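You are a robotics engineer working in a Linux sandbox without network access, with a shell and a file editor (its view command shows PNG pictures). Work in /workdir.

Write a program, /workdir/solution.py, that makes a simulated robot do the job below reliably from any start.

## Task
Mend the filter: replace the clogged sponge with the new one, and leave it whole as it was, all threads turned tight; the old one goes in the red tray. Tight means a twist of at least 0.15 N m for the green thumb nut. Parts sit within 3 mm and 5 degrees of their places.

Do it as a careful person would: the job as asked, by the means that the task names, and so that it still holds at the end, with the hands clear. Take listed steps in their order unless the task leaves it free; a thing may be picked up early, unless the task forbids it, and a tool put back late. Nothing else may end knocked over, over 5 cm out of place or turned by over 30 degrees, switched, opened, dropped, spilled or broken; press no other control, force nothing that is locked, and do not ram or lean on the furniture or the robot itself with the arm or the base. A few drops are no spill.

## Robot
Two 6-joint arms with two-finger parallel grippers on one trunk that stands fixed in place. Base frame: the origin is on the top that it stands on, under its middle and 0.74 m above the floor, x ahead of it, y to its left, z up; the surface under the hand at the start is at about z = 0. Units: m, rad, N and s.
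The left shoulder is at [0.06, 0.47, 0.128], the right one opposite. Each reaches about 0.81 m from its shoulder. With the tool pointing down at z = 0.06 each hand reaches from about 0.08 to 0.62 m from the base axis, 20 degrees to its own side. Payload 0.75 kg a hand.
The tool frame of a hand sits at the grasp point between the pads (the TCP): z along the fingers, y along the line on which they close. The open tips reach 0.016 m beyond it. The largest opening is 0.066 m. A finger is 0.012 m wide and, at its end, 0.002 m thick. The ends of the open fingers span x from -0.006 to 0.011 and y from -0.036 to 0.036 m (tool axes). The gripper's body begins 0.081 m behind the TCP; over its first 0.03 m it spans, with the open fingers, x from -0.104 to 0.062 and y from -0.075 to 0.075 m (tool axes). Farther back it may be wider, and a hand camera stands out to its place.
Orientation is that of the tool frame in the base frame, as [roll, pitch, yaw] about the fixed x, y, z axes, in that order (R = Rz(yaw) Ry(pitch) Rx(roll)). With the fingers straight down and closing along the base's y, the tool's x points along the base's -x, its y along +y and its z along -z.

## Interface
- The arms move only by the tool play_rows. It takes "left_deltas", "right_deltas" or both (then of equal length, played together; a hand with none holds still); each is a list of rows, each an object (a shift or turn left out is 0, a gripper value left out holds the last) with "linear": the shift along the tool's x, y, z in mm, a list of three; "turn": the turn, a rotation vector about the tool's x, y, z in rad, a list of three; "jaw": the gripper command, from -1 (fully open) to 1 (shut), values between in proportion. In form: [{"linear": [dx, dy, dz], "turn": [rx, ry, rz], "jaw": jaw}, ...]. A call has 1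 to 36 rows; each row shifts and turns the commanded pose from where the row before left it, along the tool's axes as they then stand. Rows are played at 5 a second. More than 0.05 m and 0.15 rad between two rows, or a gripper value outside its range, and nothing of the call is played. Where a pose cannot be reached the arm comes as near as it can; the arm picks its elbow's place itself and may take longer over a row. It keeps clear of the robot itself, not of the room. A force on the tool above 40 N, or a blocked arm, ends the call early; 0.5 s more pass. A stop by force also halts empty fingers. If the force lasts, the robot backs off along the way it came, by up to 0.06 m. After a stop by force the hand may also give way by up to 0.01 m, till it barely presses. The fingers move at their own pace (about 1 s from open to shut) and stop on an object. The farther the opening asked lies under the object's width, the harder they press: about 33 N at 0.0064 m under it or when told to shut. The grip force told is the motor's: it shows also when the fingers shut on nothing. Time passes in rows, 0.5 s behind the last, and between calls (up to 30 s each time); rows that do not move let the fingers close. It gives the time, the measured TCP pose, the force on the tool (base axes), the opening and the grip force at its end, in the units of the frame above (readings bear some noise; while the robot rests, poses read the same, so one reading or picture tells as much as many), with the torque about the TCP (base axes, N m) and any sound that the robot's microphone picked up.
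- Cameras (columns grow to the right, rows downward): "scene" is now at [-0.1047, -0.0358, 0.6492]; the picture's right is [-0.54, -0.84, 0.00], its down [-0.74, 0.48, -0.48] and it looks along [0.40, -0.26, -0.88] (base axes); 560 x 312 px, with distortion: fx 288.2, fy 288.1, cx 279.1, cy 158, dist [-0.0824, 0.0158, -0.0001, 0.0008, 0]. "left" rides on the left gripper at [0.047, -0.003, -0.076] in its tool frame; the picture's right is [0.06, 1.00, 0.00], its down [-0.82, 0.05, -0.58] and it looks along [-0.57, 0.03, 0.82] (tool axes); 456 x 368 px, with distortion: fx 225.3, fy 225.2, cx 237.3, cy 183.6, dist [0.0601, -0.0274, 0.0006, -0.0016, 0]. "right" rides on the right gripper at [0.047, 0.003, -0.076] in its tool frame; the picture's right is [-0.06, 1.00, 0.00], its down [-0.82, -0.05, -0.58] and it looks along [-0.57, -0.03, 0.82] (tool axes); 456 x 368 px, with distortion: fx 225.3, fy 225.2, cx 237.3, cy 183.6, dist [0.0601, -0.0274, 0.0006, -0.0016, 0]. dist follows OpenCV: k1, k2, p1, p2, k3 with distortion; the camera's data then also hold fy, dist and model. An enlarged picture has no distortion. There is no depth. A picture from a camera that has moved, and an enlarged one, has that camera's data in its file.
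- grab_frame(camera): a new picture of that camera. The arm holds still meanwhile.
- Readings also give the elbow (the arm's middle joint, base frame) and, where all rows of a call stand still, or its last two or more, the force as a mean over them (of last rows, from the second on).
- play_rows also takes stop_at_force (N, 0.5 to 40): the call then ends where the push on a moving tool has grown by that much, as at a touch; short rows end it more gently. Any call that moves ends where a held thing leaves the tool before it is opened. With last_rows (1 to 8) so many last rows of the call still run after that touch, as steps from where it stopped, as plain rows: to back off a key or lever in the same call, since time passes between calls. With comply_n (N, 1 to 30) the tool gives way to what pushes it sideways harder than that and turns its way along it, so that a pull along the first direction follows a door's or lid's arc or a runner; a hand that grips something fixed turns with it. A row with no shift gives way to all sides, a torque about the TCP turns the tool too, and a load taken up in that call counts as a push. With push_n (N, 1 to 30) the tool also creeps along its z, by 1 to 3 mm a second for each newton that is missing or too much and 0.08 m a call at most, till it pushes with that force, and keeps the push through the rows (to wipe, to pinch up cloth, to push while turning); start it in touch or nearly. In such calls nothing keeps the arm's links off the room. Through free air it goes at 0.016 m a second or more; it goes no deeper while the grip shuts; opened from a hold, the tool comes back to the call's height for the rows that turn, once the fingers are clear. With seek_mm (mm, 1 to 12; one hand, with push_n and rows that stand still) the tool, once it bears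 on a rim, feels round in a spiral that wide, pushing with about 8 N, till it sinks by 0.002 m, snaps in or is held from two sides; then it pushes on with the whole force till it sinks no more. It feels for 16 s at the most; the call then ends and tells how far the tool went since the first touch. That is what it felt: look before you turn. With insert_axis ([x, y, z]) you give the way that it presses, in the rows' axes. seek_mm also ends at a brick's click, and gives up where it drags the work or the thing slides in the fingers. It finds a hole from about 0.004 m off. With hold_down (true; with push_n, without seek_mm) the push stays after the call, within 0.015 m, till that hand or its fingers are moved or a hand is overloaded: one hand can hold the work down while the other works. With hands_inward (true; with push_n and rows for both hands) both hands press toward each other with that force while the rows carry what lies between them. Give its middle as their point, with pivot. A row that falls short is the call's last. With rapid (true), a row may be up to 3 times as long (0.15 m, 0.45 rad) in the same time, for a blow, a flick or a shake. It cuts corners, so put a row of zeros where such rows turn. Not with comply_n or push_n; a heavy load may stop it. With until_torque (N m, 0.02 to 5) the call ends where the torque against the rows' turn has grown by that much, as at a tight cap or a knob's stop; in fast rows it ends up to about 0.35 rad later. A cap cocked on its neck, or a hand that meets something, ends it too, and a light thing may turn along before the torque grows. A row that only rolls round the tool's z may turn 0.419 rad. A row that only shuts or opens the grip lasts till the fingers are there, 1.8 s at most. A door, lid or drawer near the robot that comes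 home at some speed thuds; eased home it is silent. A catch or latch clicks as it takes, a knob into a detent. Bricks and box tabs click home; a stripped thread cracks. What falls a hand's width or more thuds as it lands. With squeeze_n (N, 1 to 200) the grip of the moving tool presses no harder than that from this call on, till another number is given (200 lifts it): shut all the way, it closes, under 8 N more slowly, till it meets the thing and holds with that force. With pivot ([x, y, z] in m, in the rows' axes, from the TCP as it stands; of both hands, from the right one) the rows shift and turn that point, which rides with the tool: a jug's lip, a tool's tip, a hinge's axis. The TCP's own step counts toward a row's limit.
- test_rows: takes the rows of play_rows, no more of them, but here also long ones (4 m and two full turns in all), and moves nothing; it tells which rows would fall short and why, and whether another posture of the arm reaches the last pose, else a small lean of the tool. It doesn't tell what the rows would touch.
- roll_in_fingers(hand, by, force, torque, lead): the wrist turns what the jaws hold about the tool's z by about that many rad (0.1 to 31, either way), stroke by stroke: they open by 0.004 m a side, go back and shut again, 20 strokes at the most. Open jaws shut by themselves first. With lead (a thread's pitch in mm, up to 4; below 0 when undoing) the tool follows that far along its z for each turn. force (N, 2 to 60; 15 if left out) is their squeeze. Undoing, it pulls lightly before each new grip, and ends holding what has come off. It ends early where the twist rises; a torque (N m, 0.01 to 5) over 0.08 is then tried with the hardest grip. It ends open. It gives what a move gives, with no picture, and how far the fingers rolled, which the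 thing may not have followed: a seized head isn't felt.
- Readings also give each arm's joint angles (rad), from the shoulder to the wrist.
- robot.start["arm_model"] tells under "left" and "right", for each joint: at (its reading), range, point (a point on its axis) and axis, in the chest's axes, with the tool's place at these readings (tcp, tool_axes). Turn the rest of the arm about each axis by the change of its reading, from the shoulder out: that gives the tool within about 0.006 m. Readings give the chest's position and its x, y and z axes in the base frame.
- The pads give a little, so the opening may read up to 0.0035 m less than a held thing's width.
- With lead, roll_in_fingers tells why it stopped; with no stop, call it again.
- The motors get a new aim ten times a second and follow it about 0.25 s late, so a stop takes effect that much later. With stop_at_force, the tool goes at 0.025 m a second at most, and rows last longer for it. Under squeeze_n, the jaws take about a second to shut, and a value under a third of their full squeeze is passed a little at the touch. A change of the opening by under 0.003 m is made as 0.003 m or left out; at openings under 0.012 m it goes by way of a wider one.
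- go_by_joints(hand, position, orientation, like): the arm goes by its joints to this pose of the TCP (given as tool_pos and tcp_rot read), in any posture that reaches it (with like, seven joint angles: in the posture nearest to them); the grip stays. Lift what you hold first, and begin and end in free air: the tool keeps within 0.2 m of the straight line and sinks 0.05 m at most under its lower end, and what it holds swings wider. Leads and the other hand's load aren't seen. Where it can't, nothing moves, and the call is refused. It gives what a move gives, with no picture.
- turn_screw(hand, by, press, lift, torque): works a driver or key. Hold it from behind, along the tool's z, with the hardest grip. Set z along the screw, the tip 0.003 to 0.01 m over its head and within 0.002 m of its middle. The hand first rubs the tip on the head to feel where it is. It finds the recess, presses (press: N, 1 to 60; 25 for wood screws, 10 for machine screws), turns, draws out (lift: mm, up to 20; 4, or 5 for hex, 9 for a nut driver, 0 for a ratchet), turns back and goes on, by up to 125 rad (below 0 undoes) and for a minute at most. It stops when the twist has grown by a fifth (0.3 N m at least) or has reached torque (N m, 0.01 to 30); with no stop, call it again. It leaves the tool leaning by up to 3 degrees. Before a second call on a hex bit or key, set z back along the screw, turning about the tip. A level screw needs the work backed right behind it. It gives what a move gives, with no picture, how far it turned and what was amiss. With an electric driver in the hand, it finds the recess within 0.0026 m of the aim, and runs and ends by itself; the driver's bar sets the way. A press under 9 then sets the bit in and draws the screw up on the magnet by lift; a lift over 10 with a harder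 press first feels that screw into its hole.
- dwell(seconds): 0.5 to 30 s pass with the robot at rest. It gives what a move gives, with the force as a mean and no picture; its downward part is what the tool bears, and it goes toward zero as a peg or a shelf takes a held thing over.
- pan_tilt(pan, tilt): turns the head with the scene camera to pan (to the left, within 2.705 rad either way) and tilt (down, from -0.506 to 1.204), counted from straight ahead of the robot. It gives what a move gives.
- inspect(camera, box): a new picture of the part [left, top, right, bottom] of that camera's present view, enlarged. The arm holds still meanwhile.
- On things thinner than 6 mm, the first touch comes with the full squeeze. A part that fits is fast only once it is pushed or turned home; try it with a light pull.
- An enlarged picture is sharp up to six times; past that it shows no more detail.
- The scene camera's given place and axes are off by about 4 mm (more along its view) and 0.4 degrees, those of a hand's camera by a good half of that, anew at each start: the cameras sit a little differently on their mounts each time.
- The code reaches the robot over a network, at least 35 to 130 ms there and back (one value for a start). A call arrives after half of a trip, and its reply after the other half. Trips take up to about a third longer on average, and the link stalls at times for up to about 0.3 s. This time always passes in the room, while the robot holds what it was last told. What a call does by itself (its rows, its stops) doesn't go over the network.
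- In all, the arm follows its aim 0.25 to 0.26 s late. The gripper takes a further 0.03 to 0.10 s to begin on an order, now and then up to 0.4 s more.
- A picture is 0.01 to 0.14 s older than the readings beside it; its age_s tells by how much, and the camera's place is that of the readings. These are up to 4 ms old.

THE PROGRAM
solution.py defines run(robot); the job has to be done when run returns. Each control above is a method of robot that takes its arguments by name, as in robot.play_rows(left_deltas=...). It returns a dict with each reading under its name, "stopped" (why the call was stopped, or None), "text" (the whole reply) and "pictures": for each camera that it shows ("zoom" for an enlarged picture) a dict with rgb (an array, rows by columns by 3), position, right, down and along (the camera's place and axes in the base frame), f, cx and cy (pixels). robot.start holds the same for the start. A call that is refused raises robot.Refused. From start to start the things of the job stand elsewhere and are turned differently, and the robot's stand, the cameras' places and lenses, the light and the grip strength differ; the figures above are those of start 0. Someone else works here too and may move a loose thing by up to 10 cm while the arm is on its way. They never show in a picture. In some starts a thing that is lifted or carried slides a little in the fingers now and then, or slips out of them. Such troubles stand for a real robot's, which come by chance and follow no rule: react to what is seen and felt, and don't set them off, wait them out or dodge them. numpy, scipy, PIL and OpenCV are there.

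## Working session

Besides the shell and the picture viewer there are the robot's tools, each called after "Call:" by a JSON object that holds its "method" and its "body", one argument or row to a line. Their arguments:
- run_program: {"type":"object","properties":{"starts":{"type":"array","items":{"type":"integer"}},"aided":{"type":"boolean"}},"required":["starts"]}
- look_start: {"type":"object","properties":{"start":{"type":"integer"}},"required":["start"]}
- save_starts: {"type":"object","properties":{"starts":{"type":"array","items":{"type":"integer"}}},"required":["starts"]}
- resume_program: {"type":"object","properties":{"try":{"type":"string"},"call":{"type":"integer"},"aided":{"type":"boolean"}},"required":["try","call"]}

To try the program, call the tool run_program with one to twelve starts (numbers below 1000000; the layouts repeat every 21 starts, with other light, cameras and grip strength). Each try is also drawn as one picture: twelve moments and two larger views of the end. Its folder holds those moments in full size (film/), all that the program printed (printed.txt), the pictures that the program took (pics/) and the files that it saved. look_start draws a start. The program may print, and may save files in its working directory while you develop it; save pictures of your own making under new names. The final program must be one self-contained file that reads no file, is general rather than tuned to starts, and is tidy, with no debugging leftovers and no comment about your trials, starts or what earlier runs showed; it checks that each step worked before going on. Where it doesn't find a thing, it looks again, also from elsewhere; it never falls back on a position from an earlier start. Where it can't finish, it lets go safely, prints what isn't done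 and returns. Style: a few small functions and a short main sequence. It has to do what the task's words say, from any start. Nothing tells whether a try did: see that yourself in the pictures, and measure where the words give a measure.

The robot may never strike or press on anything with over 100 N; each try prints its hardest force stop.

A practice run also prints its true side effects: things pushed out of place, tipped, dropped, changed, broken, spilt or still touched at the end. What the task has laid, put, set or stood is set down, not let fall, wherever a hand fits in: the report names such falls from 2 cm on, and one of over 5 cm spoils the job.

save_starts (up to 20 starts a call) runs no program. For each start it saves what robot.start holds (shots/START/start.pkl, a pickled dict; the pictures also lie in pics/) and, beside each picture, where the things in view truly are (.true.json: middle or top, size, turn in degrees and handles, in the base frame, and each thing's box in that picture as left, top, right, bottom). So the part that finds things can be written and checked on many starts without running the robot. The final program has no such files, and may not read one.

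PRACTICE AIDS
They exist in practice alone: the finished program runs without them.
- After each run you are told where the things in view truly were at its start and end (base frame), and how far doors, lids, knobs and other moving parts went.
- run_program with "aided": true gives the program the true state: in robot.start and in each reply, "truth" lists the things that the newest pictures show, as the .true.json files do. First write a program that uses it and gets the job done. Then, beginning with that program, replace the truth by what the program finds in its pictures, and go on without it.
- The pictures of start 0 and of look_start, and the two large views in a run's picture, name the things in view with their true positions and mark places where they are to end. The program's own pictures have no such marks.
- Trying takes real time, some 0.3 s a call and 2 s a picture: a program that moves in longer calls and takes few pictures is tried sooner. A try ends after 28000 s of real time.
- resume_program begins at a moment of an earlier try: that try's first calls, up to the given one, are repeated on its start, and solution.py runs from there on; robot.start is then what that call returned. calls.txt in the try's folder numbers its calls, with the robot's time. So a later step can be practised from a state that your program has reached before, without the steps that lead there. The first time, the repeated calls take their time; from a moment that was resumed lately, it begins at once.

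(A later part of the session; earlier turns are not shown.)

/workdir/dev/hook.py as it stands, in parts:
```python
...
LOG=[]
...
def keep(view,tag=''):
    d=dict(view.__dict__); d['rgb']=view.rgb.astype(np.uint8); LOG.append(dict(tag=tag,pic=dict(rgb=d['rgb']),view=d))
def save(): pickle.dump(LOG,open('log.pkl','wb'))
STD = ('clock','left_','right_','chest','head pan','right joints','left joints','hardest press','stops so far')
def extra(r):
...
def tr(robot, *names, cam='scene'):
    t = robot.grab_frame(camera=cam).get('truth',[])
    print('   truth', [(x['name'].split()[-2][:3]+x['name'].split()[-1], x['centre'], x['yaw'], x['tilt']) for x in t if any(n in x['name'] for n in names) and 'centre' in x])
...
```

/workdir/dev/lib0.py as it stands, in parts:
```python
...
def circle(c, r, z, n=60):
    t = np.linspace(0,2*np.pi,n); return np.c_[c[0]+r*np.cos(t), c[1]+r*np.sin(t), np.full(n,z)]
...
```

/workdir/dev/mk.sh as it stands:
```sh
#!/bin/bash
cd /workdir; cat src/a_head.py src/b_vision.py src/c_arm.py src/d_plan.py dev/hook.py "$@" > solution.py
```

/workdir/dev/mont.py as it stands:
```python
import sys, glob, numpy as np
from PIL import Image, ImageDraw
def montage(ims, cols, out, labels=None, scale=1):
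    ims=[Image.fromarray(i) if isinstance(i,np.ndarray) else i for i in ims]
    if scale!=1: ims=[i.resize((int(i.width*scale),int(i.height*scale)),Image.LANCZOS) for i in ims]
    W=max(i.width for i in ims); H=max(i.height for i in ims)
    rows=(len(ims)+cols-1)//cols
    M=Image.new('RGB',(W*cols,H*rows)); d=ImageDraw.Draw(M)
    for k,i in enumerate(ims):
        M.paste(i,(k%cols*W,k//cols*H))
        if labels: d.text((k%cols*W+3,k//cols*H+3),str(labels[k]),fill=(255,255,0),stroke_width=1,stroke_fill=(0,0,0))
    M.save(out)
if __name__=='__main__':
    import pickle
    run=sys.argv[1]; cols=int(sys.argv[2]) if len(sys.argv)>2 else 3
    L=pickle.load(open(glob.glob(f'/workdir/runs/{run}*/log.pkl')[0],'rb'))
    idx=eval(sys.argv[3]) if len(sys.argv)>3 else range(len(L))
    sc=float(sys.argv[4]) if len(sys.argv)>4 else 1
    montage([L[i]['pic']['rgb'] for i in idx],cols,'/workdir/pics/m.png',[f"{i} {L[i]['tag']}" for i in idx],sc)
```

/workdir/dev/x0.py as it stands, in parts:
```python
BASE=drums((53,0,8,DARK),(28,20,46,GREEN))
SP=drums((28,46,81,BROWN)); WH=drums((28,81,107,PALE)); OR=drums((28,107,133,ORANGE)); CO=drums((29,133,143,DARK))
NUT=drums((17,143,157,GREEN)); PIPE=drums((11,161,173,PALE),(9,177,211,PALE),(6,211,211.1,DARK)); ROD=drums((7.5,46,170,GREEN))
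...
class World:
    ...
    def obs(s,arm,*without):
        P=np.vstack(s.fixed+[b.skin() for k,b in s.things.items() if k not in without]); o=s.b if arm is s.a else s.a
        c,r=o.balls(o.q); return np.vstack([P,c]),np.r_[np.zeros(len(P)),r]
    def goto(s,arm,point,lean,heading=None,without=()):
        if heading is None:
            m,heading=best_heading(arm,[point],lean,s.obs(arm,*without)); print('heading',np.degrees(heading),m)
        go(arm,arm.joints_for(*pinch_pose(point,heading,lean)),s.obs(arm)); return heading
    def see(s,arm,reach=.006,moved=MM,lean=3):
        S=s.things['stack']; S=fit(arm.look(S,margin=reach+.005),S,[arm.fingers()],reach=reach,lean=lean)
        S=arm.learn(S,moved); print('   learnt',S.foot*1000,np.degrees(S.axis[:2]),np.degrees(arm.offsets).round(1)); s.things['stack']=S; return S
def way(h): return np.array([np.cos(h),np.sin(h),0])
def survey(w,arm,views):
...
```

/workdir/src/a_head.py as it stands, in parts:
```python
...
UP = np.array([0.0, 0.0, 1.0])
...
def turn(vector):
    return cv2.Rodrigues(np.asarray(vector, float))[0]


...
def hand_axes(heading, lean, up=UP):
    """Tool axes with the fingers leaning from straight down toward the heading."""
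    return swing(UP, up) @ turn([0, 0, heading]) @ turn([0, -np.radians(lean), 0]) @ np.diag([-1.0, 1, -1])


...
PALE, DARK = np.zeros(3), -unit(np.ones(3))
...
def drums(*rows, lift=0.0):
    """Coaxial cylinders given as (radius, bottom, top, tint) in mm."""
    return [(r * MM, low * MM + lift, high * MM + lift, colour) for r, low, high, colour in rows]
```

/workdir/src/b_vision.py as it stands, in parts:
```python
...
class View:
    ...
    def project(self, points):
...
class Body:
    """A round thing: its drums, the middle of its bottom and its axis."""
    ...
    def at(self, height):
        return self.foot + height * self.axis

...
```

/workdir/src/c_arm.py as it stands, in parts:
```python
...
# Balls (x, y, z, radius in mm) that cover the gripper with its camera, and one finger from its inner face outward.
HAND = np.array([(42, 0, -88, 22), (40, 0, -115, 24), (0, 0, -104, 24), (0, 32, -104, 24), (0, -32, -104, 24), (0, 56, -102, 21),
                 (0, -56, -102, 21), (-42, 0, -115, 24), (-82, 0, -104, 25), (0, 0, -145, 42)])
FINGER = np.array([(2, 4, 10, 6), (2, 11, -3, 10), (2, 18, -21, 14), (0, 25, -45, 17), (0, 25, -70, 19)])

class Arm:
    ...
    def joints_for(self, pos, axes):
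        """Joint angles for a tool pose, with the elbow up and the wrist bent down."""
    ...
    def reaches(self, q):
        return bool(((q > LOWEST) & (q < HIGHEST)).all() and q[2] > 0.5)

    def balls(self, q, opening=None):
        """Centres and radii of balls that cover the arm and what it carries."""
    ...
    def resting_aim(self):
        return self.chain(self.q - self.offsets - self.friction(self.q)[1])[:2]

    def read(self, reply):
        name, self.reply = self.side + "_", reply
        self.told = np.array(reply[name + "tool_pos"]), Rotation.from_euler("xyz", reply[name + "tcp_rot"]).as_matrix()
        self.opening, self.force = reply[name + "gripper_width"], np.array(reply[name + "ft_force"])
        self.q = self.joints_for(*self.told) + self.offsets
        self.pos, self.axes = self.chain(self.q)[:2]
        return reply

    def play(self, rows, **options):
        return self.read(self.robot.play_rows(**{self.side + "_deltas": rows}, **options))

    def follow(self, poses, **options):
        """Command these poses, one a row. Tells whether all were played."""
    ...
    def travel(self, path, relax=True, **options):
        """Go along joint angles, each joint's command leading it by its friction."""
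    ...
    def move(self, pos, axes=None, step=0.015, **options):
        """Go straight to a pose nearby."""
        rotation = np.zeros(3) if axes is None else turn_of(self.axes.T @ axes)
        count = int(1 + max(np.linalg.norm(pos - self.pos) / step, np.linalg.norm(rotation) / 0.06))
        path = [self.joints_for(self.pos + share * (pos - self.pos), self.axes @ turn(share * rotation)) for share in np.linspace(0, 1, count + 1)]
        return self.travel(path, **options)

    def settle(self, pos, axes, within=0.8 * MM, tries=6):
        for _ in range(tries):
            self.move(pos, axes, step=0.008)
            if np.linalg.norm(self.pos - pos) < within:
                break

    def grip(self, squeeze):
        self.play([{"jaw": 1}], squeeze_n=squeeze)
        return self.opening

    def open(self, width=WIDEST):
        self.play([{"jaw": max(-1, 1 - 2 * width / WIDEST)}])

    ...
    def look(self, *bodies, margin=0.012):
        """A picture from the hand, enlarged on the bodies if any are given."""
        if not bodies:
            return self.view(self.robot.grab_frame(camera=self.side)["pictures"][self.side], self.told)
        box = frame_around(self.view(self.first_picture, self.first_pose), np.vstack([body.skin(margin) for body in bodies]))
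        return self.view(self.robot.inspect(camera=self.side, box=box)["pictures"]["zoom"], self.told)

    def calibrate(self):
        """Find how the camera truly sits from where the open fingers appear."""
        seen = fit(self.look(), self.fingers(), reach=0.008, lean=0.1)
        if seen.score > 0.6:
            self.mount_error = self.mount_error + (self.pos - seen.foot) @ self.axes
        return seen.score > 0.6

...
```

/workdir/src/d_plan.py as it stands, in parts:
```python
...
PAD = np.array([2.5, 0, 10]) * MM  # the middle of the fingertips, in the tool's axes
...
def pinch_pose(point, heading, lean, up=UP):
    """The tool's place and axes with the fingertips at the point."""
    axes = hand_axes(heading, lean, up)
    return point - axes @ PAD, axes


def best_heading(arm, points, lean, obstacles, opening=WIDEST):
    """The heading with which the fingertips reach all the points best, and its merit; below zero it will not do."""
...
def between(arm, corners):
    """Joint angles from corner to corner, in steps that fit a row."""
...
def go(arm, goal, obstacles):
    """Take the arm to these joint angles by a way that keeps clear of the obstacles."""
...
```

Call:
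{"method": "run_program", "body": {
  "starts": [1],
  "aided": true
}}

```text
start 1: the program ran to its end; ended at 353 s after 76 calls; force stops 0; side effects: tower gravel is still touched; picture: runs/012_start1/film.png
truly, at the start (base frame, m): filter stand middle [0.251, -0.09, 0.086], turned -162.0 degrees; green gravel basket middle [0.251, -0.09, 0.033], turned -162.0 degrees; new sponge middle [0.116, -0.13, 0.018], turned -115.0 degrees; white ring basket middle [0.251, -0.09, 0.094], turned -162.0 degrees; orange carbon basket middle [0.251, -0.09, 0.12], turned -162.0 degrees; filter cover middle [0.251, -0.09, 0.138], turned -162.0 degrees; green thumb nut middle [0.251, -0.09, 0.15], turned -162.0 degrees; outlet pipe middle [0.251, -0.09, 0.186], turned -162.0 degrees; clogged sponge middle [0.251, -0.09, 0.063], turned -162.0 degrees; tower scrap top [0.137, 0.149, 0.004], turned -110.0 degrees; leaflet middle [0.422, -0.455, 0.133], turned -101.0 degrees
truly, at the end (base frame, m): filter stand middle [0.252, -0.09, 0.086], turned -160.0 degrees; green gravel basket middle [0.251, -0.09, 0.033], turned -163.0 degrees; new sponge middle [0.116, -0.13, 0.018], turned -115.0 degrees; white ring basket middle [0.251, -0.09, 0.094], turned -163.0 degrees; orange carbon basket middle [0.252, -0.09, 0.12], turned -169.0 degrees; filter cover middle [0.252, -0.089, 0.138], turned 176.0 degrees; green thumb nut middle [0.252, -0.09, 0.155], turned -39.0 degrees; outlet pipe middle [0.034, -0.241, 0.025], turned -149.0 degrees; clogged sponge middle [0.251, -0.09, 0.064], turned -163.0 degrees; tower scrap top [0.15, 0.116, 0.004], turned -91.0 degrees; red tray middle [0.15, 0.116, 0.015], turned -91.0 degrees; leaflet middle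 [0.422, -0.455, 0.133], turned -101.0 degrees
t#9 score 0.82 moved [-0.2  0.5  0.4] lean [-0.  -0.2] foot [ 0.259  -0.0899  0.0002]
   learnt [259.0636 -90.3971   0.1627] [ 0.0069 -0.1895] [-0.   0.1 -0.3 -0.4 -2.2 -2.4]
   >> ['the left forearm leant on something, up to 4 N']
0.0541 [-0.6  0.2 11.6] [-1.1119  0.3978 -2.3448]
[-4.2 12.4 19.5] [-1.0523  0.3057 -2.2776]
   truth [('filstand', [0.251, -0.09, 0.086], -162.0, 0)]
  fit#10 score 0.61 moved [-8.7  0.3  2.6] lean [-0.2 -1. ] foot [ 0.2507 -0.0885  0.0027]
   learnt [251.1314 -89.5107   1.2198] [-0.0529 -0.6269] [ 0.   0.4 -0.6 -0.6  1.   1.9]
  fit#11 score 0.71 moved [ 0.   0.5 -2.5] lean [-0.2 -0. ] foot [ 0.2514 -0.0903 -0.0013]
   learnt [251.217  -90.3542  -0.7569] [-0.1714 -0.0389] [-0.   0.4 -0.6 -0.6  1.1  1.9]
0.016 [ 0.1224 -0.0072 -0.2434]
   >> ['heard: pop']
   truth [('filstand', [0.251, -0.091, 0.086], -162.0, 0), ('outpipe', [0.252, -0.09, 0.225], -161.0, 1)]
heading 100.0 0.02950092665462055
   >> ["stopped in row 6 (right hand): the force on the tool changed by as much as was asked; the commanded pose now lies on the row's line, as far along as the tool got"]
False [ 0.0326 -0.2397  0.0285] [-0.3  1.5  1. ]
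heading 70.0 0.0293846429214412
  fit#13 score 0.67 moved [ 0.4 -0.7  0.1] lean [-0.3  0.1] foot [ 0.2517 -0.0912 -0.0007]
   learnt [251.2846 -91.1292  -0.3992] [-0.2118  0.0575] [-0.   0.3 -0.6 -0.5  1.1  1.8]
  fit#14 score 0.67 moved [-0.2 -0.3 -0.4] lean [-0.2  0.1] foot [ 0.251  -0.0915 -0.0008]
   learnt [250.8468 -91.4365  -0.4713] [-0.1574  0.0654] [-0.   0.3 -0.6 -0.5  1.1  1.7]
0.0343
   >> ['fingers rolled: -6.301', 'strokes: 4']
[1.2235 2.8466 2.3859] 0.066 153.7 [ 1.104   0.2287  1.4866  0.0027  1.4083 -0.1145]
   truth [('filstand', [0.251, -0.091, 0.086], -162.0, 0), ('thunut', [0.251, -0.091, 0.151], -158.0, 0)]
   >> ['fingers rolled: -5.603', 'strokes: 4']
[0.4298 1.4411 6.5945] 0.066 220.0 [ 1.107   0.2167  1.4896 -0.0032  1.4105 -3.0286]
   truth [('filstand', [0.252, -0.09, 0.086], -160.0, 0), ('thunut', [0.252, -0.09, 0.153], 165.0, 0)]
   >> ['fingers rolled: -2.827', 'strokes: 4']
[1.0328 3.0162 9.5139] 0.0656 292.9 [ 1.1104  0.2248  1.4682 -0.0098  1.4293 -3.0289]
   truth [('filstand', [0.252, -0.09, 0.086], -160.0, 0), ('thunut', [0.252, -0.09, 0.153], -37.0, 0)]
   >> ['fingers rolled: -6.301', 'strokes: 4']
[1.1345 2.6233 9.3066] 0.066 353.2 [ 1.1102  0.2205  1.4751 -0.0107  1.4217  0.125 ]
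   truth [('filstand', [0.252, -0.09, 0.086], -160.0, 0), ('thunut', [0.252, -0.09, 0.155], -39.0, 0)]
```

```bash
cd /workdir; head -32 runs/012_start1/printed.txt | cut -c1-200; python dev/mont.py 012 3 "[0,1,8,9,10,11,14,15,16,17,18,19]" 0.7
```

```text
[0.251, -0.09, 0.086]
  fit#1 score 0.94 moved [ 1.6  0.  -3.3] lean [ 6.6 12.9] foot [ 0.2219 -0.1526  0.2448]
True [-0.0001  0.0014 -0.0034]
  fit#2 score 0.61 moved [-2.5  5.4 -0.7] lean [-0.4 -0.7] foot [ 0.2493 -0.0832 -0.0007]
   learnt [246.0742 -88.758   -0.0871] [-0.048  -0.0941] [ 0.  -0.2 -0.2  0.1  1.1  0. ]
skip 40 30 [ 0.6548 -0.1527  2.03    0.5382  1.0964 -1.3582] 0.00665221884412074
  fit#3 score 0.68 moved [ 2.6 -2.7 -1.1] lean [-0.1  0.8] foot [ 0.2487 -0.0932 -0.0012]
   learnt [250.9053 -90.2526   0.0673] [-0.2776  0.1193] [ 0.   0.  -0.4 -0.4  0.8  1.1]
  fit#4 score 0.62 moved [-0.1  0.9  0.4] lean [-0.4 -0.1] foot [ 0.2511 -0.089   0.0004]
   learnt [251.1039 -89.1917   0.1294] [-0.3114 -0.0128] [-0.   0.1 -0.4 -0.4  0.9  1.3]
  fit#5 score 0.93 moved [ 2.  -0.5 -0.5] lean [  6.2 -18. ] foot [0.2224 0.0095 0.2272]
True [ 0.0009 -0.0018 -0.0008]
  fit#6 score 0.74 moved [ 4.4 10.6 -8.2] lean [-0.4 -2.9] foot [ 0.2557 -0.0728 -0.0079]
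   learnt [253.5654 -92.015    0.3873] [-0.0038 -0.1606] [-0.  -0.1 -0.2 -1.1 -2.2 -0.4]
skip 35 35 [-1.5366  0.289   1.5686  0.5823  0.9629 -1.1671] 0.010048611648805564
  fit#7 score 0.70 moved [1.8 0.4 2.4] lean [-0.6  0.6] foot [ 0.2566 -0.0932  0.0028]
   learnt [258.7319 -90.9911   0.3039] [-0.1936 -0.0652] [-0.  -0.  -0.1 -0.5 -2.3 -2.1]
(np.float64(0.003737834006824959), np.float64(5.235987755982989))
  fit#8 score 0.75 moved [ 0.6  0.4 -1.2] lean [-0.2 -0.1] foot [ 0.2594 -0.0905 -0.0009]
   learnt [259.4252 -91.0471  -0.2158] [-0.1043  0.0653] [-0.  -0.  -0.2 -0.4 -2.2 -2.3]
  fit#9 score 0.82 moved [-0.2  0.5  0.4] lean [-0.  -0.2] foot [ 0.259  -0.0899  0.0002]
   learnt [259.0636 -90.3971   0.1627] [ 0.0069 -0.1895] [-0.   0.1 -0.3 -0.4 -2.2 -2.4]
   >> ['the left forearm leant on something, up to 4 N']
0.0541 [-0.6  0.2 11.6] [-1.1119  0.3978 -2.3448]
[-4.2 12.4 19.5] [-1.0523  0.3057 -2.2776]
   truth [('filstand', [0.251, -0.09, 0.086], -162.0, 0)]
  fit#10 score 0.61 moved [-8.7  0.3  2.6] lean [-0.2 -1. ] foot [ 0.2507 -0.0885  0.0027]
   learnt [251.1314 -89.5107   1.2198] [-0.0529 -0.6269] [ 0.   0.4 -0.6 -0.6  1.   1.9]
  fit#11 score 0.71 moved [ 0.   0.5 -2.5] lean [-0.2 -0. ] foot [ 0.2514 -0.0903 -0.0013]
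   learnt [251.217  -90.3542  -0.7569] [-0.1714 -0.0389] [-0.   0.4 -0.6 -0.6  1.1  1.9]
0.016 [ 0.1224 -0.0072 -0.2434]
   >> ['heard: pop']
```

View /workdir/pics/m.png

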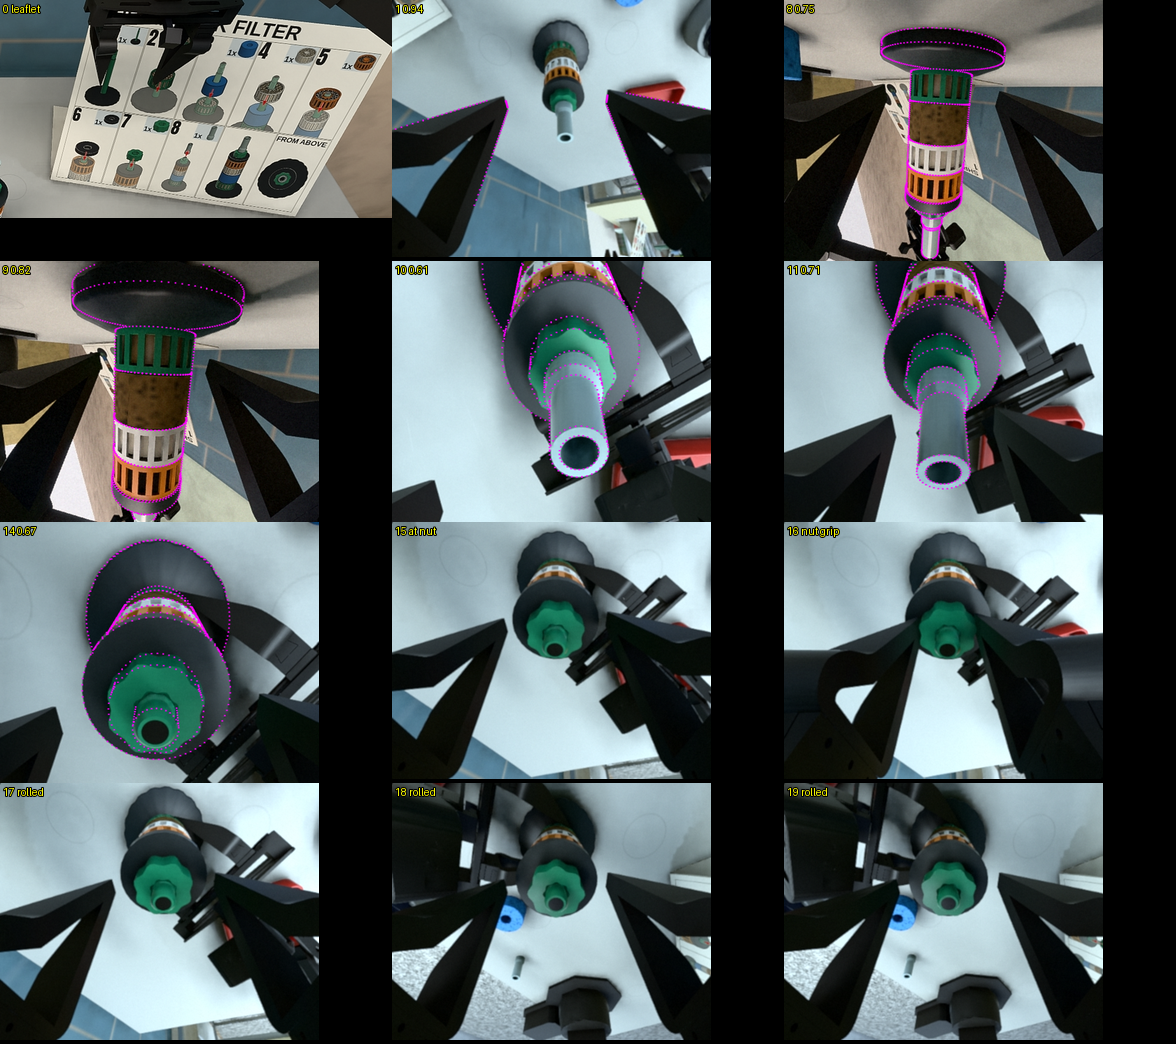

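View /workdir/runs/012_start1/film.png

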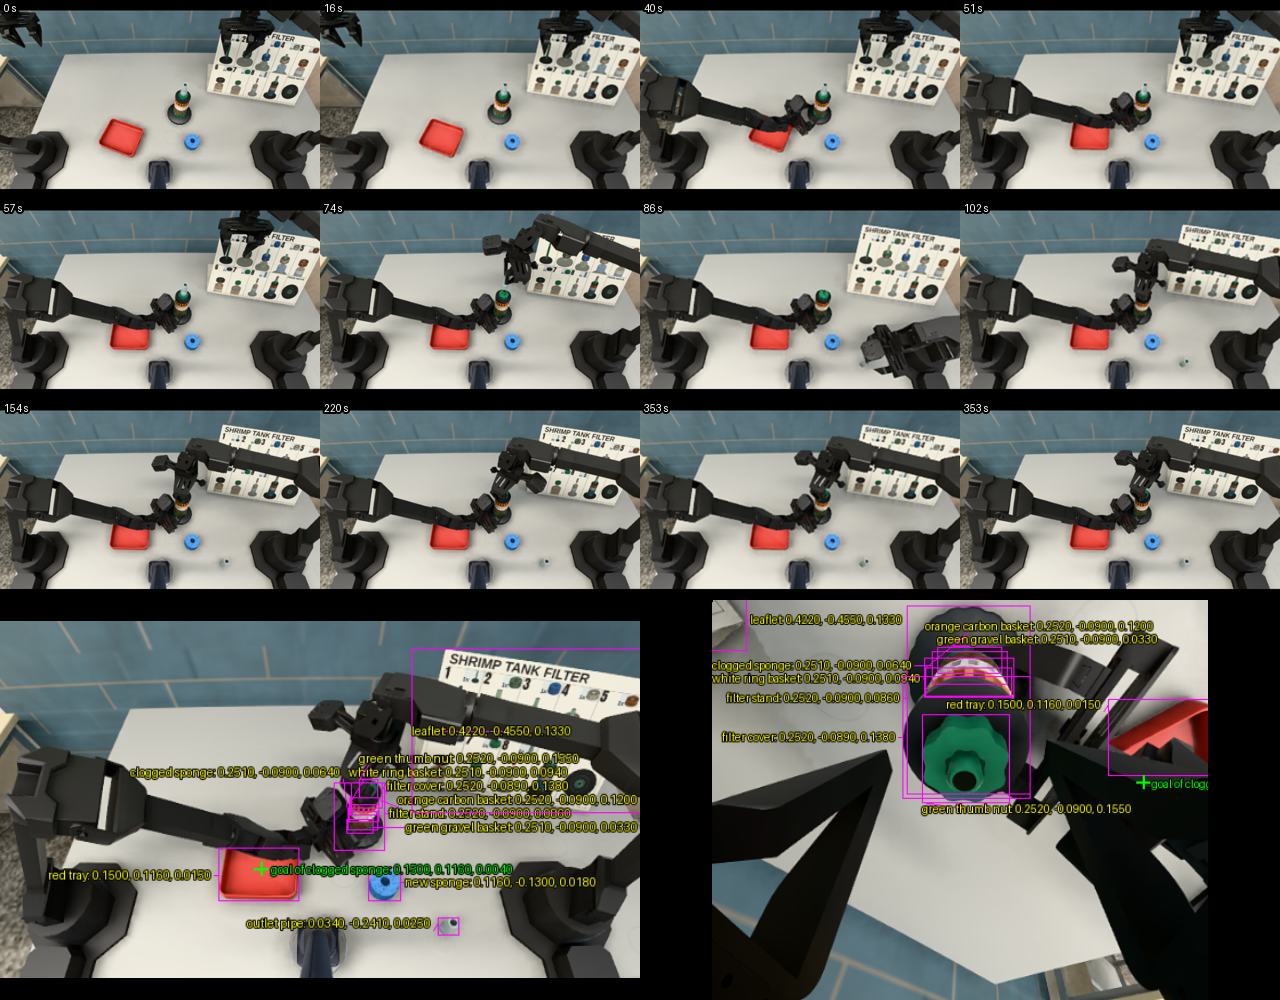

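```bash
cd /workdir; ls -la --time-style=full-iso runs/012_start1 solution.py; ls runs/012_start1/film; cut -c1-110 runs/012_start1/calls.txt | sed -n '18,36p;64,76p'
```

```text
-rw-r--r-- 1 agent agent 32377 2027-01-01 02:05:28.439298611 +0000 solution.py

runs/012_start1:
total 18296
drwxr-xr-x  4 agent agent     4096 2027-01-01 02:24:13.791564680 +0000 .
drwxr-xr-x 16 agent agent     4096 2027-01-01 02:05:38.179517625 +0000 ..
-rw-r--r--  1 agent agent     1536 1970-01-01 00:00:00.000000000 +0000 calls.txt
drwxr-xr-x  2 agent agent     4096 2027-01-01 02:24:13.779564680 +0000 film
-rw-r--r--  1 agent agent  1371225 1970-01-01 00:00:00.000000000 +0000 film.png
-rw-r--r--  1 agent agent 17305555 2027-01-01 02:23:27.051909344 +0000 log.pkl
drwxr-xr-x  2 agent agent     4096 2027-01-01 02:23:27.044445699 +0000 pics
-rw-r--r--  1 agent agent     4067 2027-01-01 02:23:26.511562686 +0000 printed.txt
-rw-r--r--  1 agent agent    32377 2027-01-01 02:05:38.187446813 +0000 solution.py
00_0s.png
01_16s.png
02_40s.png
03_51s.png
04_57s.png
05_74s.png
06_86s.png
07_102s.png
08_154s.png
09_220s.png
10_353s.png
11_353s.png
18 40.5 s play_rows
19 41.8 s play_rows
20 43.2 s play_rows
21 44.5 s play_rows
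22 45.9 s play_rows
23 47.2 s play_rows
24 47.3 s inspect
25 49.1 s play_rows
26 50.3 s play_rows
27 51.4 s play_rows
28 52.6 s play_rows
29 53.7 s play_rows
30 54.9 s play_rows
31 56.3 s play_rows
32 57.4 s play_rows
33 57.4 s grab_frame
34 63.5 s play_rows
35 63.5 s inspect
36 64.8 s play_rows
64 102.3 s grab_frame
65 153.7 s roll_in_fingers
66 153.8 s grab_frame
67 153.8 s grab_frame
68 220.0 s roll_in_fingers
69 220.1 s grab_frame
70 220.1 s grab_frame
71 292.9 s roll_in_fingers
72 293.0 s grab_frame
73 293.0 s grab_frame
74 353.2 s roll_in_fingers
75 353.3 s grab_frame
76 353.3 s grab_frame
```

```bash
cd /workdir; ls -l --time-style=full-iso runs/012_start1/pics | awk '{print $7,$9}' | grep png | cut -c1-8,19- | tr '\n' ' '; echo; for d in runs/009* runs/010* runs/011*; do echo $d $(stat -c %y $d/solution.py | cut -c12-19) $(stat -c %y $d/printed.txt| cut -c12-19) $(tail -1 $d/calls.txt); done; grep -n -E "inspect|grab" runs/012_start1/calls.txt | cut -d: -f2 | awk '{print $1":"$2}' | tr '\n' ' '
```

```text
00:00:00 000_left.png 00:00:00 000_right.png 00:00:00 000_scene.png 00:00:00 001_zoom.png 00:00:00 003_right.png 00:00:00 004_zoom.png 00:00:00 007_zoom.png 00:00:00 009_zoom.png 00:00:00 014_left.png 00:00:00 015_zoom.png 00:00:00 017_zoom.png 00:00:00 021_zoom.png 00:00:00 030_zoom.png 00:00:00 041_scene.png 00:00:00 044_zoom.png 00:00:00 048_zoom.png 00:00:00 053_scene.png 00:00:00 054_right.png 00:00:00 064_zoom.png 00:00:00 069_zoom.png 00:00:00 076_right.png 00:00:00 079_right.png 00:00:00 082_scene.png 00:00:00 083_right.png 00:00:00 086_scene.png 00:00:00 087_right.png 00:00:00 090_scene.png 00:00:00 091_right.png 00:00:00 094_scene.png 00:00:00 095_right.png 
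runs/009_start1 01:51:27 01:51:28 92 135.9 s play_rows
runs/009_start13 01:51:26 01:51:27 92 141.4 s play_rows
runs/010_start1 01:57:01 01:57:07 4 6.8 s inspect
runs/011_start1 01:58:28 01:59:57 74 145.1 s play_rows
runs/011_start17 01:58:28 02:00:13 83 163.1 s play_rows
runs/011_start9 01:58:28 02:00:24 88 170.3 s play_rows
1:0.0 3:4.1 4:4.1 6:8.0 8:11.4 11:23.1 12:23.2 14:26.6 17:38.4 24:47.3 33:57.4 35:63.5 39:68.1 43:74.3 44:74.3 52:90.0 56:94.2 62:100.5 64:102.3 66:153.8 67:153.8 69:220.1 70:220.1 72:293.0 73:293.0 75:353.3 76:353.3 
```

```bash
cd /workdir; python - <<'EOF'
from PIL import Image
import sys; sys.path.insert(0,'dev')
from mont import montage
ims=[Image.open(f'runs/012_start1/film/{n}') for n in ('02_40s.png','03_51s.png')]
print(ims[0].size)
W,H=ims[0].size
ims=[i.crop((int(W*.2),int(H*.35),int(W*.7),int(H*.9))).resize((int(W*.5*2),int(H*.55*2)),Image.LANCZOS) for i in ims]
import numpy as np
z=[Image.open(f'runs/012_start1/pics/{n}') for n in ('054_right.png','076_right.png')]
ims=[Image.fromarray((255*(np.array(i.convert('RGB'))/255.)**0.55).astype('uint8')) for i in ims+z]
montage(ims,2,'pics/m.png')
EOF
```

```text
(640, 400)
```

View /workdir/pics/m.png

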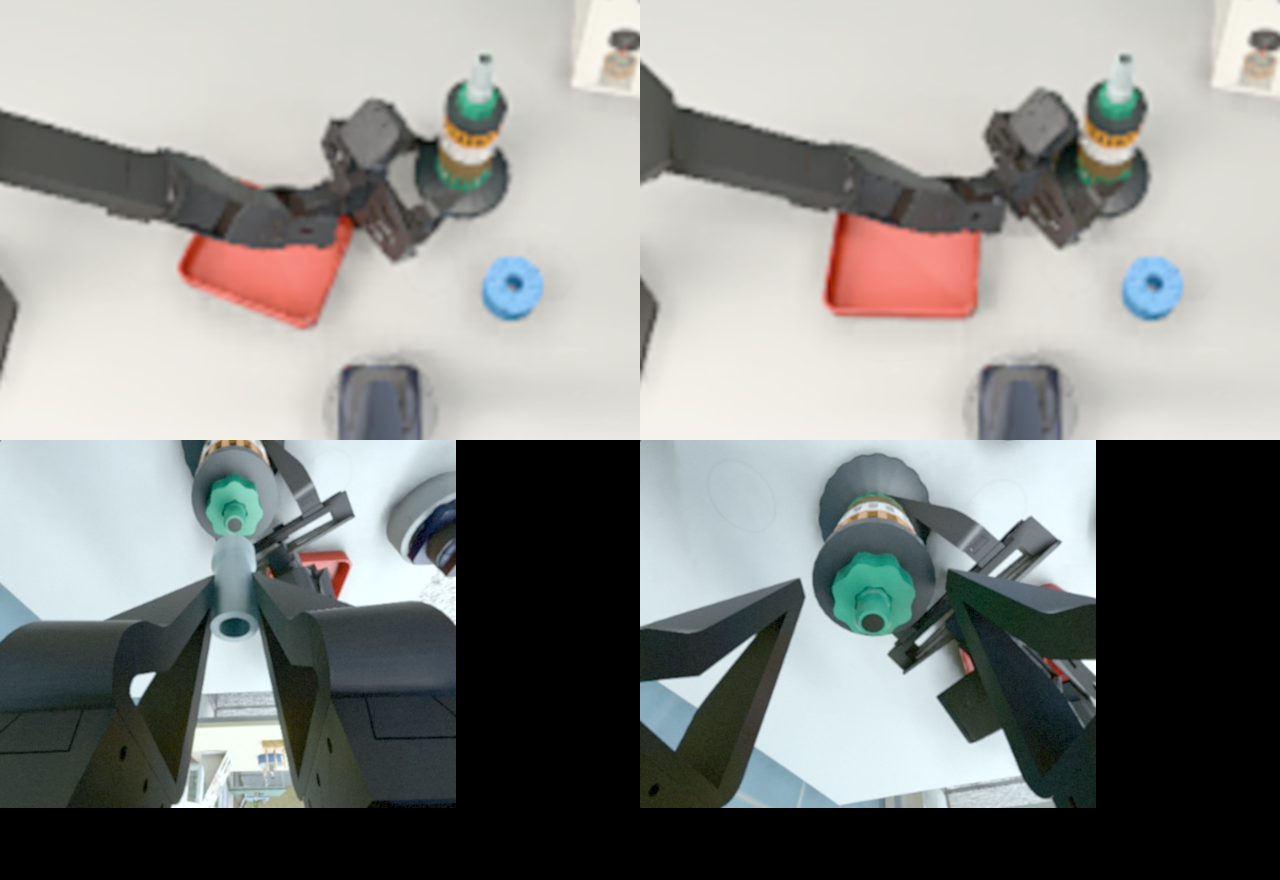

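```bash
cd /workdir; cat >> dev/hook.py <<'EOF'
import time
class Timed:
    def __init__(s,r): s.r=r; s.start=r.start; s.Refused=r.Refused; s.n=0; s.clock=r.start['clock']; s.f=open('times.txt','w')
    def __getattr__(s,name):
        def call(**k):
            t=time.time(); r=getattr(s.r,name)(**k); s.n+=1; c=r.get('clock',s.clock)
            s.f.write(f"{s.n} {name} real {time.time()-t:.1f} sim {c-s.clock:.1f} at {c}\n"); s.f.flush(); s.clock=c; return r
        return call
EOF
cat > dev/e4.py <<'EOF'
def run(robot):
  try:
    robot=Timed(robot); w=World(robot); a,b=w.a,w.b
    survey(w,b,[(0,20,.10,.22),(35,35,.13,.14),(-35,35,.10,.14)])
    P=np.array([.42,.12,0]); h=np.radians(-90)
    w.goto(b,P+[0,0,.12],65,h)
    a.calibrate()
    w.goto(a,np.array([.25,.02,.25]),60,np.radians(50)); keep(a.look(),'profile')
    v=a.look(); 
    im=v.rgb.astype(np.uint8).copy(); im=(255*(im/255.)**.5).astype(np.uint8)
    for c,r in zip(*b.balls(b.q)):
        cv2.circle(im,tuple(v.project(c)[0].astype(int)),int(r*v.f/np.linalg.norm(c-v.eye)),(255,0,0),1)
    LOG.append(dict(tag='balls',pic=dict(rgb=im)))
    go(a,a.home,w.obs(a))
    for lean in (75,65,55,45):
        w.goto(b,P+[0,0,.09],lean,h); b.move(b.pos-.015*UP,relax=False)
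        b.move(b.pos-.085*UP,step=.003,stop_at_force=6,relax=False); print(lean,'pad',(b.pos+b.axes@PAD)*1000,b.force,np.degrees(np.arccos(-b.axes[2,2])))
        b.move(b.pos+.04*UP)
  finally: save()
EOF
dev/mk.sh dev/x0.py dev/e4.py
```

```text
(no output)
```

Call:
{"method": "run_program", "body": {
  "starts": [1],
  "aided": true
}}

```text
start 1: the program ran to its end; ended at 60 s after 27 calls; force stops 0; side effects: none; picture: runs/013_start1/film.png
truly, at the start (base frame, m): filter stand middle [0.251, -0.09, 0.086], turned -162.0 degrees; green gravel basket middle [0.251, -0.09, 0.033], turned -162.0 degrees; new sponge middle [0.116, -0.13, 0.018], turned -115.0 degrees; white ring basket middle [0.251, -0.09, 0.094], turned -162.0 degrees; orange carbon basket middle [0.251, -0.09, 0.12], turned -162.0 degrees; filter cover middle [0.251, -0.09, 0.138], turned -162.0 degrees; green thumb nut middle [0.251, -0.09, 0.15], turned -162.0 degrees; outlet pipe middle [0.251, -0.09, 0.186], turned -162.0 degrees; clogged sponge middle [0.251, -0.09, 0.063], turned -162.0 degrees; tower scrap top [0.137, 0.149, 0.004], turned -110.0 degrees; leaflet middle [0.422, -0.455, 0.133], turned -101.0 degrees
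truly, at the end (base frame, m): filter stand middle [0.251, -0.09, 0.086], turned -162.0 degrees; green gravel basket middle [0.251, -0.09, 0.033], turned -162.0 degrees; new sponge middle [0.116, -0.13, 0.018], turned -115.0 degrees; white ring basket middle [0.251, -0.09, 0.094], turned -162.0 degrees; orange carbon basket middle [0.251, -0.09, 0.12], turned -162.0 degrees; filter cover middle [0.251, -0.09, 0.138], turned -162.0 degrees; green thumb nut middle [0.251, -0.09, 0.15], turned -162.0 degrees; outlet pipe middle [0.251, -0.09, 0.186], turned -162.0 degrees; clogged sponge middle [0.251, -0.09, 0.063], turned -162.0 degrees; tower scrap top [0.137, 0.149, 0.004], turned -110.0 degrees; red tray middle [0.137, 0.149, 0.015], turned -110.0 degrees; leaflet middle [0.422, -0.455, 0.133], turned -101.0 degrees
  fit#0 score 0.95 moved [ 1.9 -0.5 -0.8] lean [  6.1 -18.2] foot [0.222  0.0085 0.2273]
True [ 0.0007 -0.0016 -0.0011]
  fit#1 score 0.75 moved [ 4.  11.5 -8. ] lean [-0.4 -2.9] foot [ 0.2558 -0.0727 -0.0078]
   learnt [253.7591 -91.8071   0.3838] [-0.0029 -0.1604] [-0.  -0.1 -0.1 -1.1 -2.2 -0.3]
skip 35 35 [-1.5938  0.2349  1.6488  0.6065  0.9716 -1.2392] 0.0012889731987320296
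  fit#2 score 0.70 moved [1.7 0.3 2.6] lean [-0.6  0.5] foot [ 0.2567 -0.0929  0.003 ]
   learnt [259.1043 -90.792    0.3838] [-0.2146 -0.1365] [-0.  -0.  -0.1 -0.4 -2.3 -2.1]
  fit#3 score 0.89 moved [ 0.2 -1.9 -4.2] lean [-0.5 -0.5] foot [ 0.3326 -0.2564  0.2827]
   >> ["stopped in row 5 (left hand): the force on the tool changed by as much as was asked; the commanded pose now lies on the row's line, as far along as the tool got"]
75 pad [420.2878 117.9177  62.8918] [-1.3  0.5  0.5] 74.52970428624283
   >> ["stopped in row 16 (left hand): the force on the tool changed by as much as was asked; the commanded pose now lies on the row's line, as far along as the tool got"]
65 pad [420.2403 119.9487  31.2559] [ 0.1  0.9 -0.1] 65.0599288356035
   >> ["stopped in row 26 (left hand): the force on the tool changed by as much as was asked; the commanded pose now lies on the row's line, as far along as the tool got"]
55 pad [421.9478 120.3965   9.3738] [-1.   0.1  1.1] 55.241364198693
   >> ["stopped in row 25 (left hand): the force on the tool changed by as much as was asked; the commanded pose now lies on the row's line, as far along as the tool got"]
45 pad [422.0751 120.2325   9.5519] [ 5.8 -3.1 -0.1] 44.871290286888346
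```

```bash
cd /workdir; awk '{printf "%s %s/%s; ",substr($2,1,4),$4,$6}' runs/013_start1/times.txt; python dev/mont.py 013 2 "[4,5]" 1.4
```

```text
play 3.7/6.6; grab 0.8/0.0; insp 0.3/0.0; play 1.6/3.5; insp 0.4/0.0; play 1.6/3.3; grab 0.9/0.0; play 3.2/6.5; grab 1.1/0.0; grab 0.6/0.0; play 3.4/6.7; play 0.9/1.6; play 0.6/0.9; play 0.8/1.7; play 0.7/1.5; play 0.9/1.6; play 0.5/0.9; play 1.8/3.8; play 0.9/1.6; play 0.7/1.5; play 0.7/1.0; play 2.5/5.7; play 0.9/1.6; play 0.8/1.6; play 0.5/1.0; play 2.6/5.5; play 1.0/1.5; 
```

View /workdir/pics/m.png

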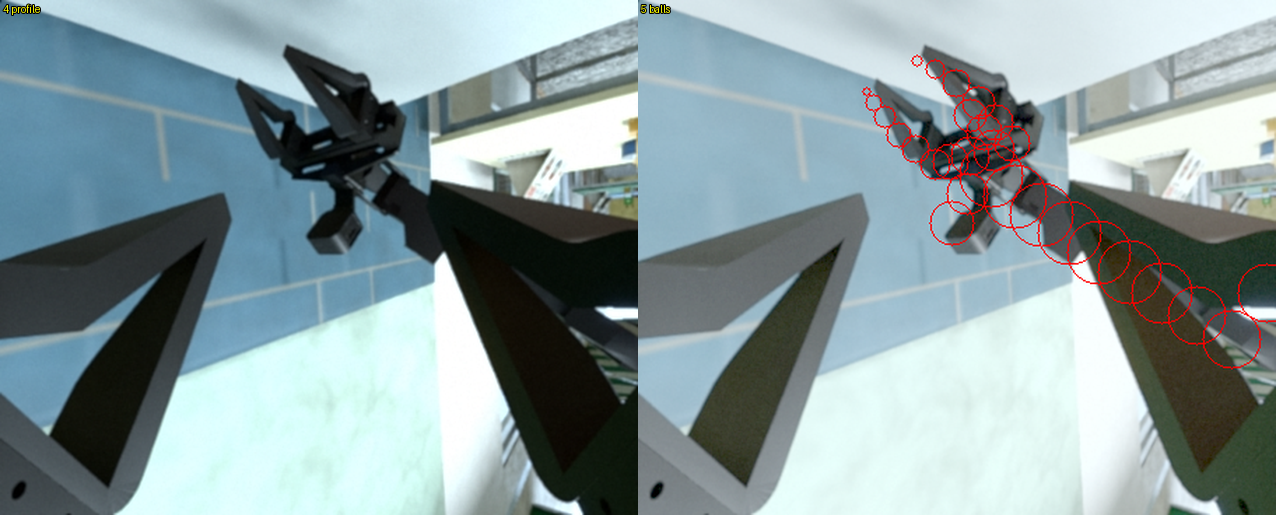

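```bash
cd /workdir; cat > dev/e4.py <<'EOF'
def run(robot):
  try:
    robot=Timed(robot); w=World(robot); a,b=w.a,w.b
    survey(w,b,[(0,20,.10,.22),(-35,35,.10,.14)])
    P=np.array([.47,.25,0])
    for lean,roll,z in ((60,0,.06),(70,0,.09),(80,0,.12),(90,0,.15),(105,0,.2),(90,45,.15),(90,-45,.15),(90,90,.13),(90,135,.15),(90,180,.15),(70,180,.13),(50,180,.08)):
        for h in np.radians([-90,-100,-80,-110,-70]):
            R=hand_axes(h,lean)@turn([0,0,np.radians(roll)]); q=b.joints_for(P+z*UP,R)
            if b.reaches(q) and b.reaches(b.joints_for(P+(z-.07)*UP,R)): break
        else: print('no',lean,roll,q); continue
        b.travel(between(b,[b.q,b.joints_for(P+.2*UP,b.axes),b.joints_for(P+.2*UP,R),q])); b.move(b.pos-.01*UP,relax=False)
        b.move(b.pos-.09*UP,step=.004,stop_at_force=7,relax=False); print(lean,roll,'tcp z',round(b.pos[2]*1000,1),'down in tool',-b.axes[2],b.force)
        b.move(b.pos+.04*UP)
  finally: save()
EOF
sed -i "s/'hardest press','stops so far')/'hardest press','stops so far','stopped in row')/" dev/hook.py
dev/mk.sh dev/x0.py dev/e4.py
```

```text
(no output)
```

Call:
{"method": "run_program", "body": {
  "starts": [1],
  "aided": true
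}}

```text
start 1: the program ran to its end; ended at 133 s after 50 calls; force stops 0; side effects: none; picture: runs/014_start1/film.png
truly, at the start (base frame, m): filter stand middle [0.251, -0.09, 0.086], turned -162.0 degrees; green gravel basket middle [0.251, -0.09, 0.033], turned -162.0 degrees; new sponge middle [0.116, -0.13, 0.018], turned -115.0 degrees; white ring basket middle [0.251, -0.09, 0.094], turned -162.0 degrees; orange carbon basket middle [0.251, -0.09, 0.12], turned -162.0 degrees; filter cover middle [0.251, -0.09, 0.138], turned -162.0 degrees; green thumb nut middle [0.251, -0.09, 0.15], turned -162.0 degrees; outlet pipe middle [0.251, -0.09, 0.186], turned -162.0 degrees; clogged sponge middle [0.251, -0.09, 0.063], turned -162.0 degrees; tower scrap top [0.137, 0.149, 0.004], turned -110.0 degrees; leaflet middle [0.422, -0.455, 0.133], turned -101.0 degrees
truly, at the end (base frame, m): filter stand middle [0.251, -0.09, 0.086], turned -162.0 degrees; green gravel basket middle [0.251, -0.09, 0.033], turned -162.0 degrees; new sponge middle [0.116, -0.13, 0.018], turned -115.0 degrees; white ring basket middle [0.251, -0.09, 0.094], turned -162.0 degrees; orange carbon basket middle [0.251, -0.09, 0.12], turned -162.0 degrees; filter cover middle [0.251, -0.09, 0.138], turned -162.0 degrees; green thumb nut middle [0.251, -0.09, 0.15], turned -162.0 degrees; outlet pipe middle [0.251, -0.09, 0.186], turned -162.0 degrees; clogged sponge middle [0.251, -0.09, 0.063], turned -162.0 degrees; tower scrap top [0.137, 0.149, 0.004], turned -110.0 degrees; leaflet middle [0.422, -0.455, 0.133], turned -101.0 degrees; red tray middle [0.137, 0.149, 0.015], turned -110.0 degrees
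  fit#0 score 0.95 moved [ 1.9 -0.5 -0.8] lean [  6.1 -18.2] foot [0.222  0.0085 0.2273]
True [ 0.0007 -0.0016 -0.0011]
  fit#1 score 0.75 moved [ 4.  11.5 -8. ] lean [-0.4 -2.9] foot [ 0.2558 -0.0727 -0.0078]
   learnt [253.7591 -91.8071   0.3838] [-0.0029 -0.1604] [-0.  -0.1 -0.1 -1.1 -2.2 -0.3]
  fit#2 score 0.70 moved [1.8 0.3 2.6] lean [-0.6  0.6] foot [ 0.2568 -0.0932  0.003 ]
   learnt [259.3327 -90.9163   0.3292] [-0.2134 -0.0617] [-0.  -0.  -0.1 -0.4 -2.3 -2.1]
60 0 tcp z 16.8 down in tool [0.8624 0.0077 0.5062] [-3.9  1.   2.4]
70 0 tcp z 29.8 down in tool [0.938  0.0165 0.3462] [-0.1  0.7  2.6]
80 0 tcp z 47.0 down in tool [0.9845 0.0035 0.1753] [1.9 0.8 1.1]
90 0 tcp z 63.1 down in tool [ 1.      0.0019 -0.0018] [-0.6  0.4  0.6]
105 0 tcp z 98.9 down in tool [ 0.9675  0.0039 -0.2529] [-6.7  0.5  3.4]
no 90 45 [-0.0939  0.3561  2.1324 -1.9311  1.3073 -2.961 ]
90 -45 tcp z 64.5 down in tool [ 0.7132  0.701  -0.0051] [0.5 1.  0.9]
90 90 tcp z 75.9 down in tool [-0.0014 -1.     -0.0031] [-1.   0.   0.1]
90 135 tcp z 94.2 down in tool [-0.7017 -0.7124 -0.0027] [-2.  -0.5  0.2]
90 180 tcp z 115.2 down in tool [-1.     -0.0023 -0.0053] [ 0.3 -0.2  1.3]
70 180 tcp z 68.8 down in tool [-0.9425  0.0047  0.3341] [0.5 0.5 2.8]
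50 180 tcp z 18.8 down in tool [-0.7644  0.0063  0.6447] [-0.6  0.5  2.2]
```

```bash
cd /workdir; python - <<'EOF'
s=open('src/c_arm.py').read()
a=s.index('HAND = np.array'); b=s.index('FINGER = np')
s=s[:a]+'''HAND = np.array([(44, 9, -92, 23), (44, -9, -92, 23), (40, 0, -120, 25), (0, 0, -104, 24), (0, 32, -104, 25), (0, -32, -104, 25),
                 (0, 58, -102, 23), (0, -58, -102, 23), (-42, 0, -120, 24), (-88, 0, -112, 32), (0, 0, -150, 42)])
'''+s[b:]
open('src/c_arm.py','w').write(s)
EOF
cat >> dev/x0.py <<'EOF'
def roll_rows(amount):
    n=int(abs(amount)/0.41)+1; return [{"turn":[0,0,amount/n]}]*n
def roll(arm,amount,**o):
    r=arm.play(roll_rows(amount),**o); arm.aim=arm.aim[0],arm.aim[1]@turn([0,0,amount])
    if r['stopped']: arm.aim=arm.resting_aim()
    return r
def setdown(arm,z,thr=7):
    arm.move(arm.pos+(z+.010-arm.pos[2])*UP,relax=False); r=arm.move(arm.pos-.018*UP,step=.003,stop_at_force=thr,relax=False); print('set down',r,(arm.pos[2]-z)*1000,arm.force)
EOF
cat > dev/e3.py <<'EOF'
def run(robot):
  try:
    robot=Timed(robot); w=World(robot); a,b=w.a,w.b; print(w.T['filter stand']['centre'])
    a.anchor=w.things['stack'].foot[:2]+.002; a.doubt[6:,6:]=np.eye(2)*.004**2
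    survey(w,a,[(0,15,.07,.24),(-40,30,.10,.16),(0,15,.06,.14)])
    go(a,a.home,w.obs(a)); b.anchor=a.anchor; b.doubt[6:,6:]=np.eye(2)*.001**2
    survey(w,b,[(0,20,.10,.22),(-35,35,.10,.14)])
    S=w.things['stack']; hb=best_heading(b,[S.at(.094)],75,w.obs(b,'stack')); print(hb); hb=hb[1]
    w.goto(b,S.at(.094)-.06*way(hb),75,hb); S=w.see(b)
    p,R=pinch_pose(S.at(.094),hb,75); b.settle(p,R,.0015); print(b.grip(33),b.force,(b.pos-p)*1000)
    ha=best_heading(a,[S.at(.19),S.at(.24)],15,w.obs(a,'stack'))[1]; w.goto(a,S.at(.235),15,ha); S=w.see(a,moved=.003)
    a.open(.04); p,R=pinch_pose(S.at(.19),ha,15); a.settle(p,R); print(a.grip(33),(a.pos-p)*1000)
    b.follow([(b.aim[0]-0.012*UP,b.aim[1])]*2); print(b.force); tr(robot,'stand')
    a.move(a.pos+0.04*UP,step=0.003); tr(robot,'stand','pipe')
    b.follow([(b.aim[0]+0.012*UP,b.aim[1])]*2); b.open(); b.move(b.pos-.06*way(hb)); go(b,b.home,w.obs(b))
    S.shape=BASE+SP+WH+OR+CO+NUT+ROD
    spot=np.array([.03,-.24,0]); w.goto(a,spot+.07*UP,15); setdown(a,a.pos[2]-.041)
    a.open(.04); a.move(a.pos+.06*UP); a.open(); w.things['pipe']=Body(drums((11,0,50,PALE)),spot)
    # nut
    ha=w.goto(a,S.at(.2),0); S=w.see(a,moved=.003)
    R=hand_axes(ha,0); a.settle(S.at(.16+.015),R); S=w.see(a,.003); p=S.at(.16); a.open(.046); a.settle(p,R); keep(a.look(),'at nut')
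    roll(a,2.7-a.q[5]); keep(a.look(),'rolled back'); print(robot.n,'calls',a.offsets,a.mount_error,b.offsets,b.mount_error)
    for k in range(6):
        print(k,a.grip(30),(a.pos-p)*1000,a.force)
        if k==0: a.follow([(a.aim[0]-.008*UP,a.aim[1])]); print(a.force,(a.pos-p)*1000)
        r=roll(a,-5.4); print((a.pos-p)*1000,a.force,r['right_torque'],a.q[5]); tr(robot,'stand','nut')
        a.follow([(a.aim[0]+(.008 if k==0 else 0)*UP+.0013*UP,a.aim[1])]); a.open(.046); roll(a,5.4)
    keep(a.look(),'rolled')
  finally: save()
EOF
dev/mk.sh dev/x0.py dev/e3.py
```

```text
(no output)
```

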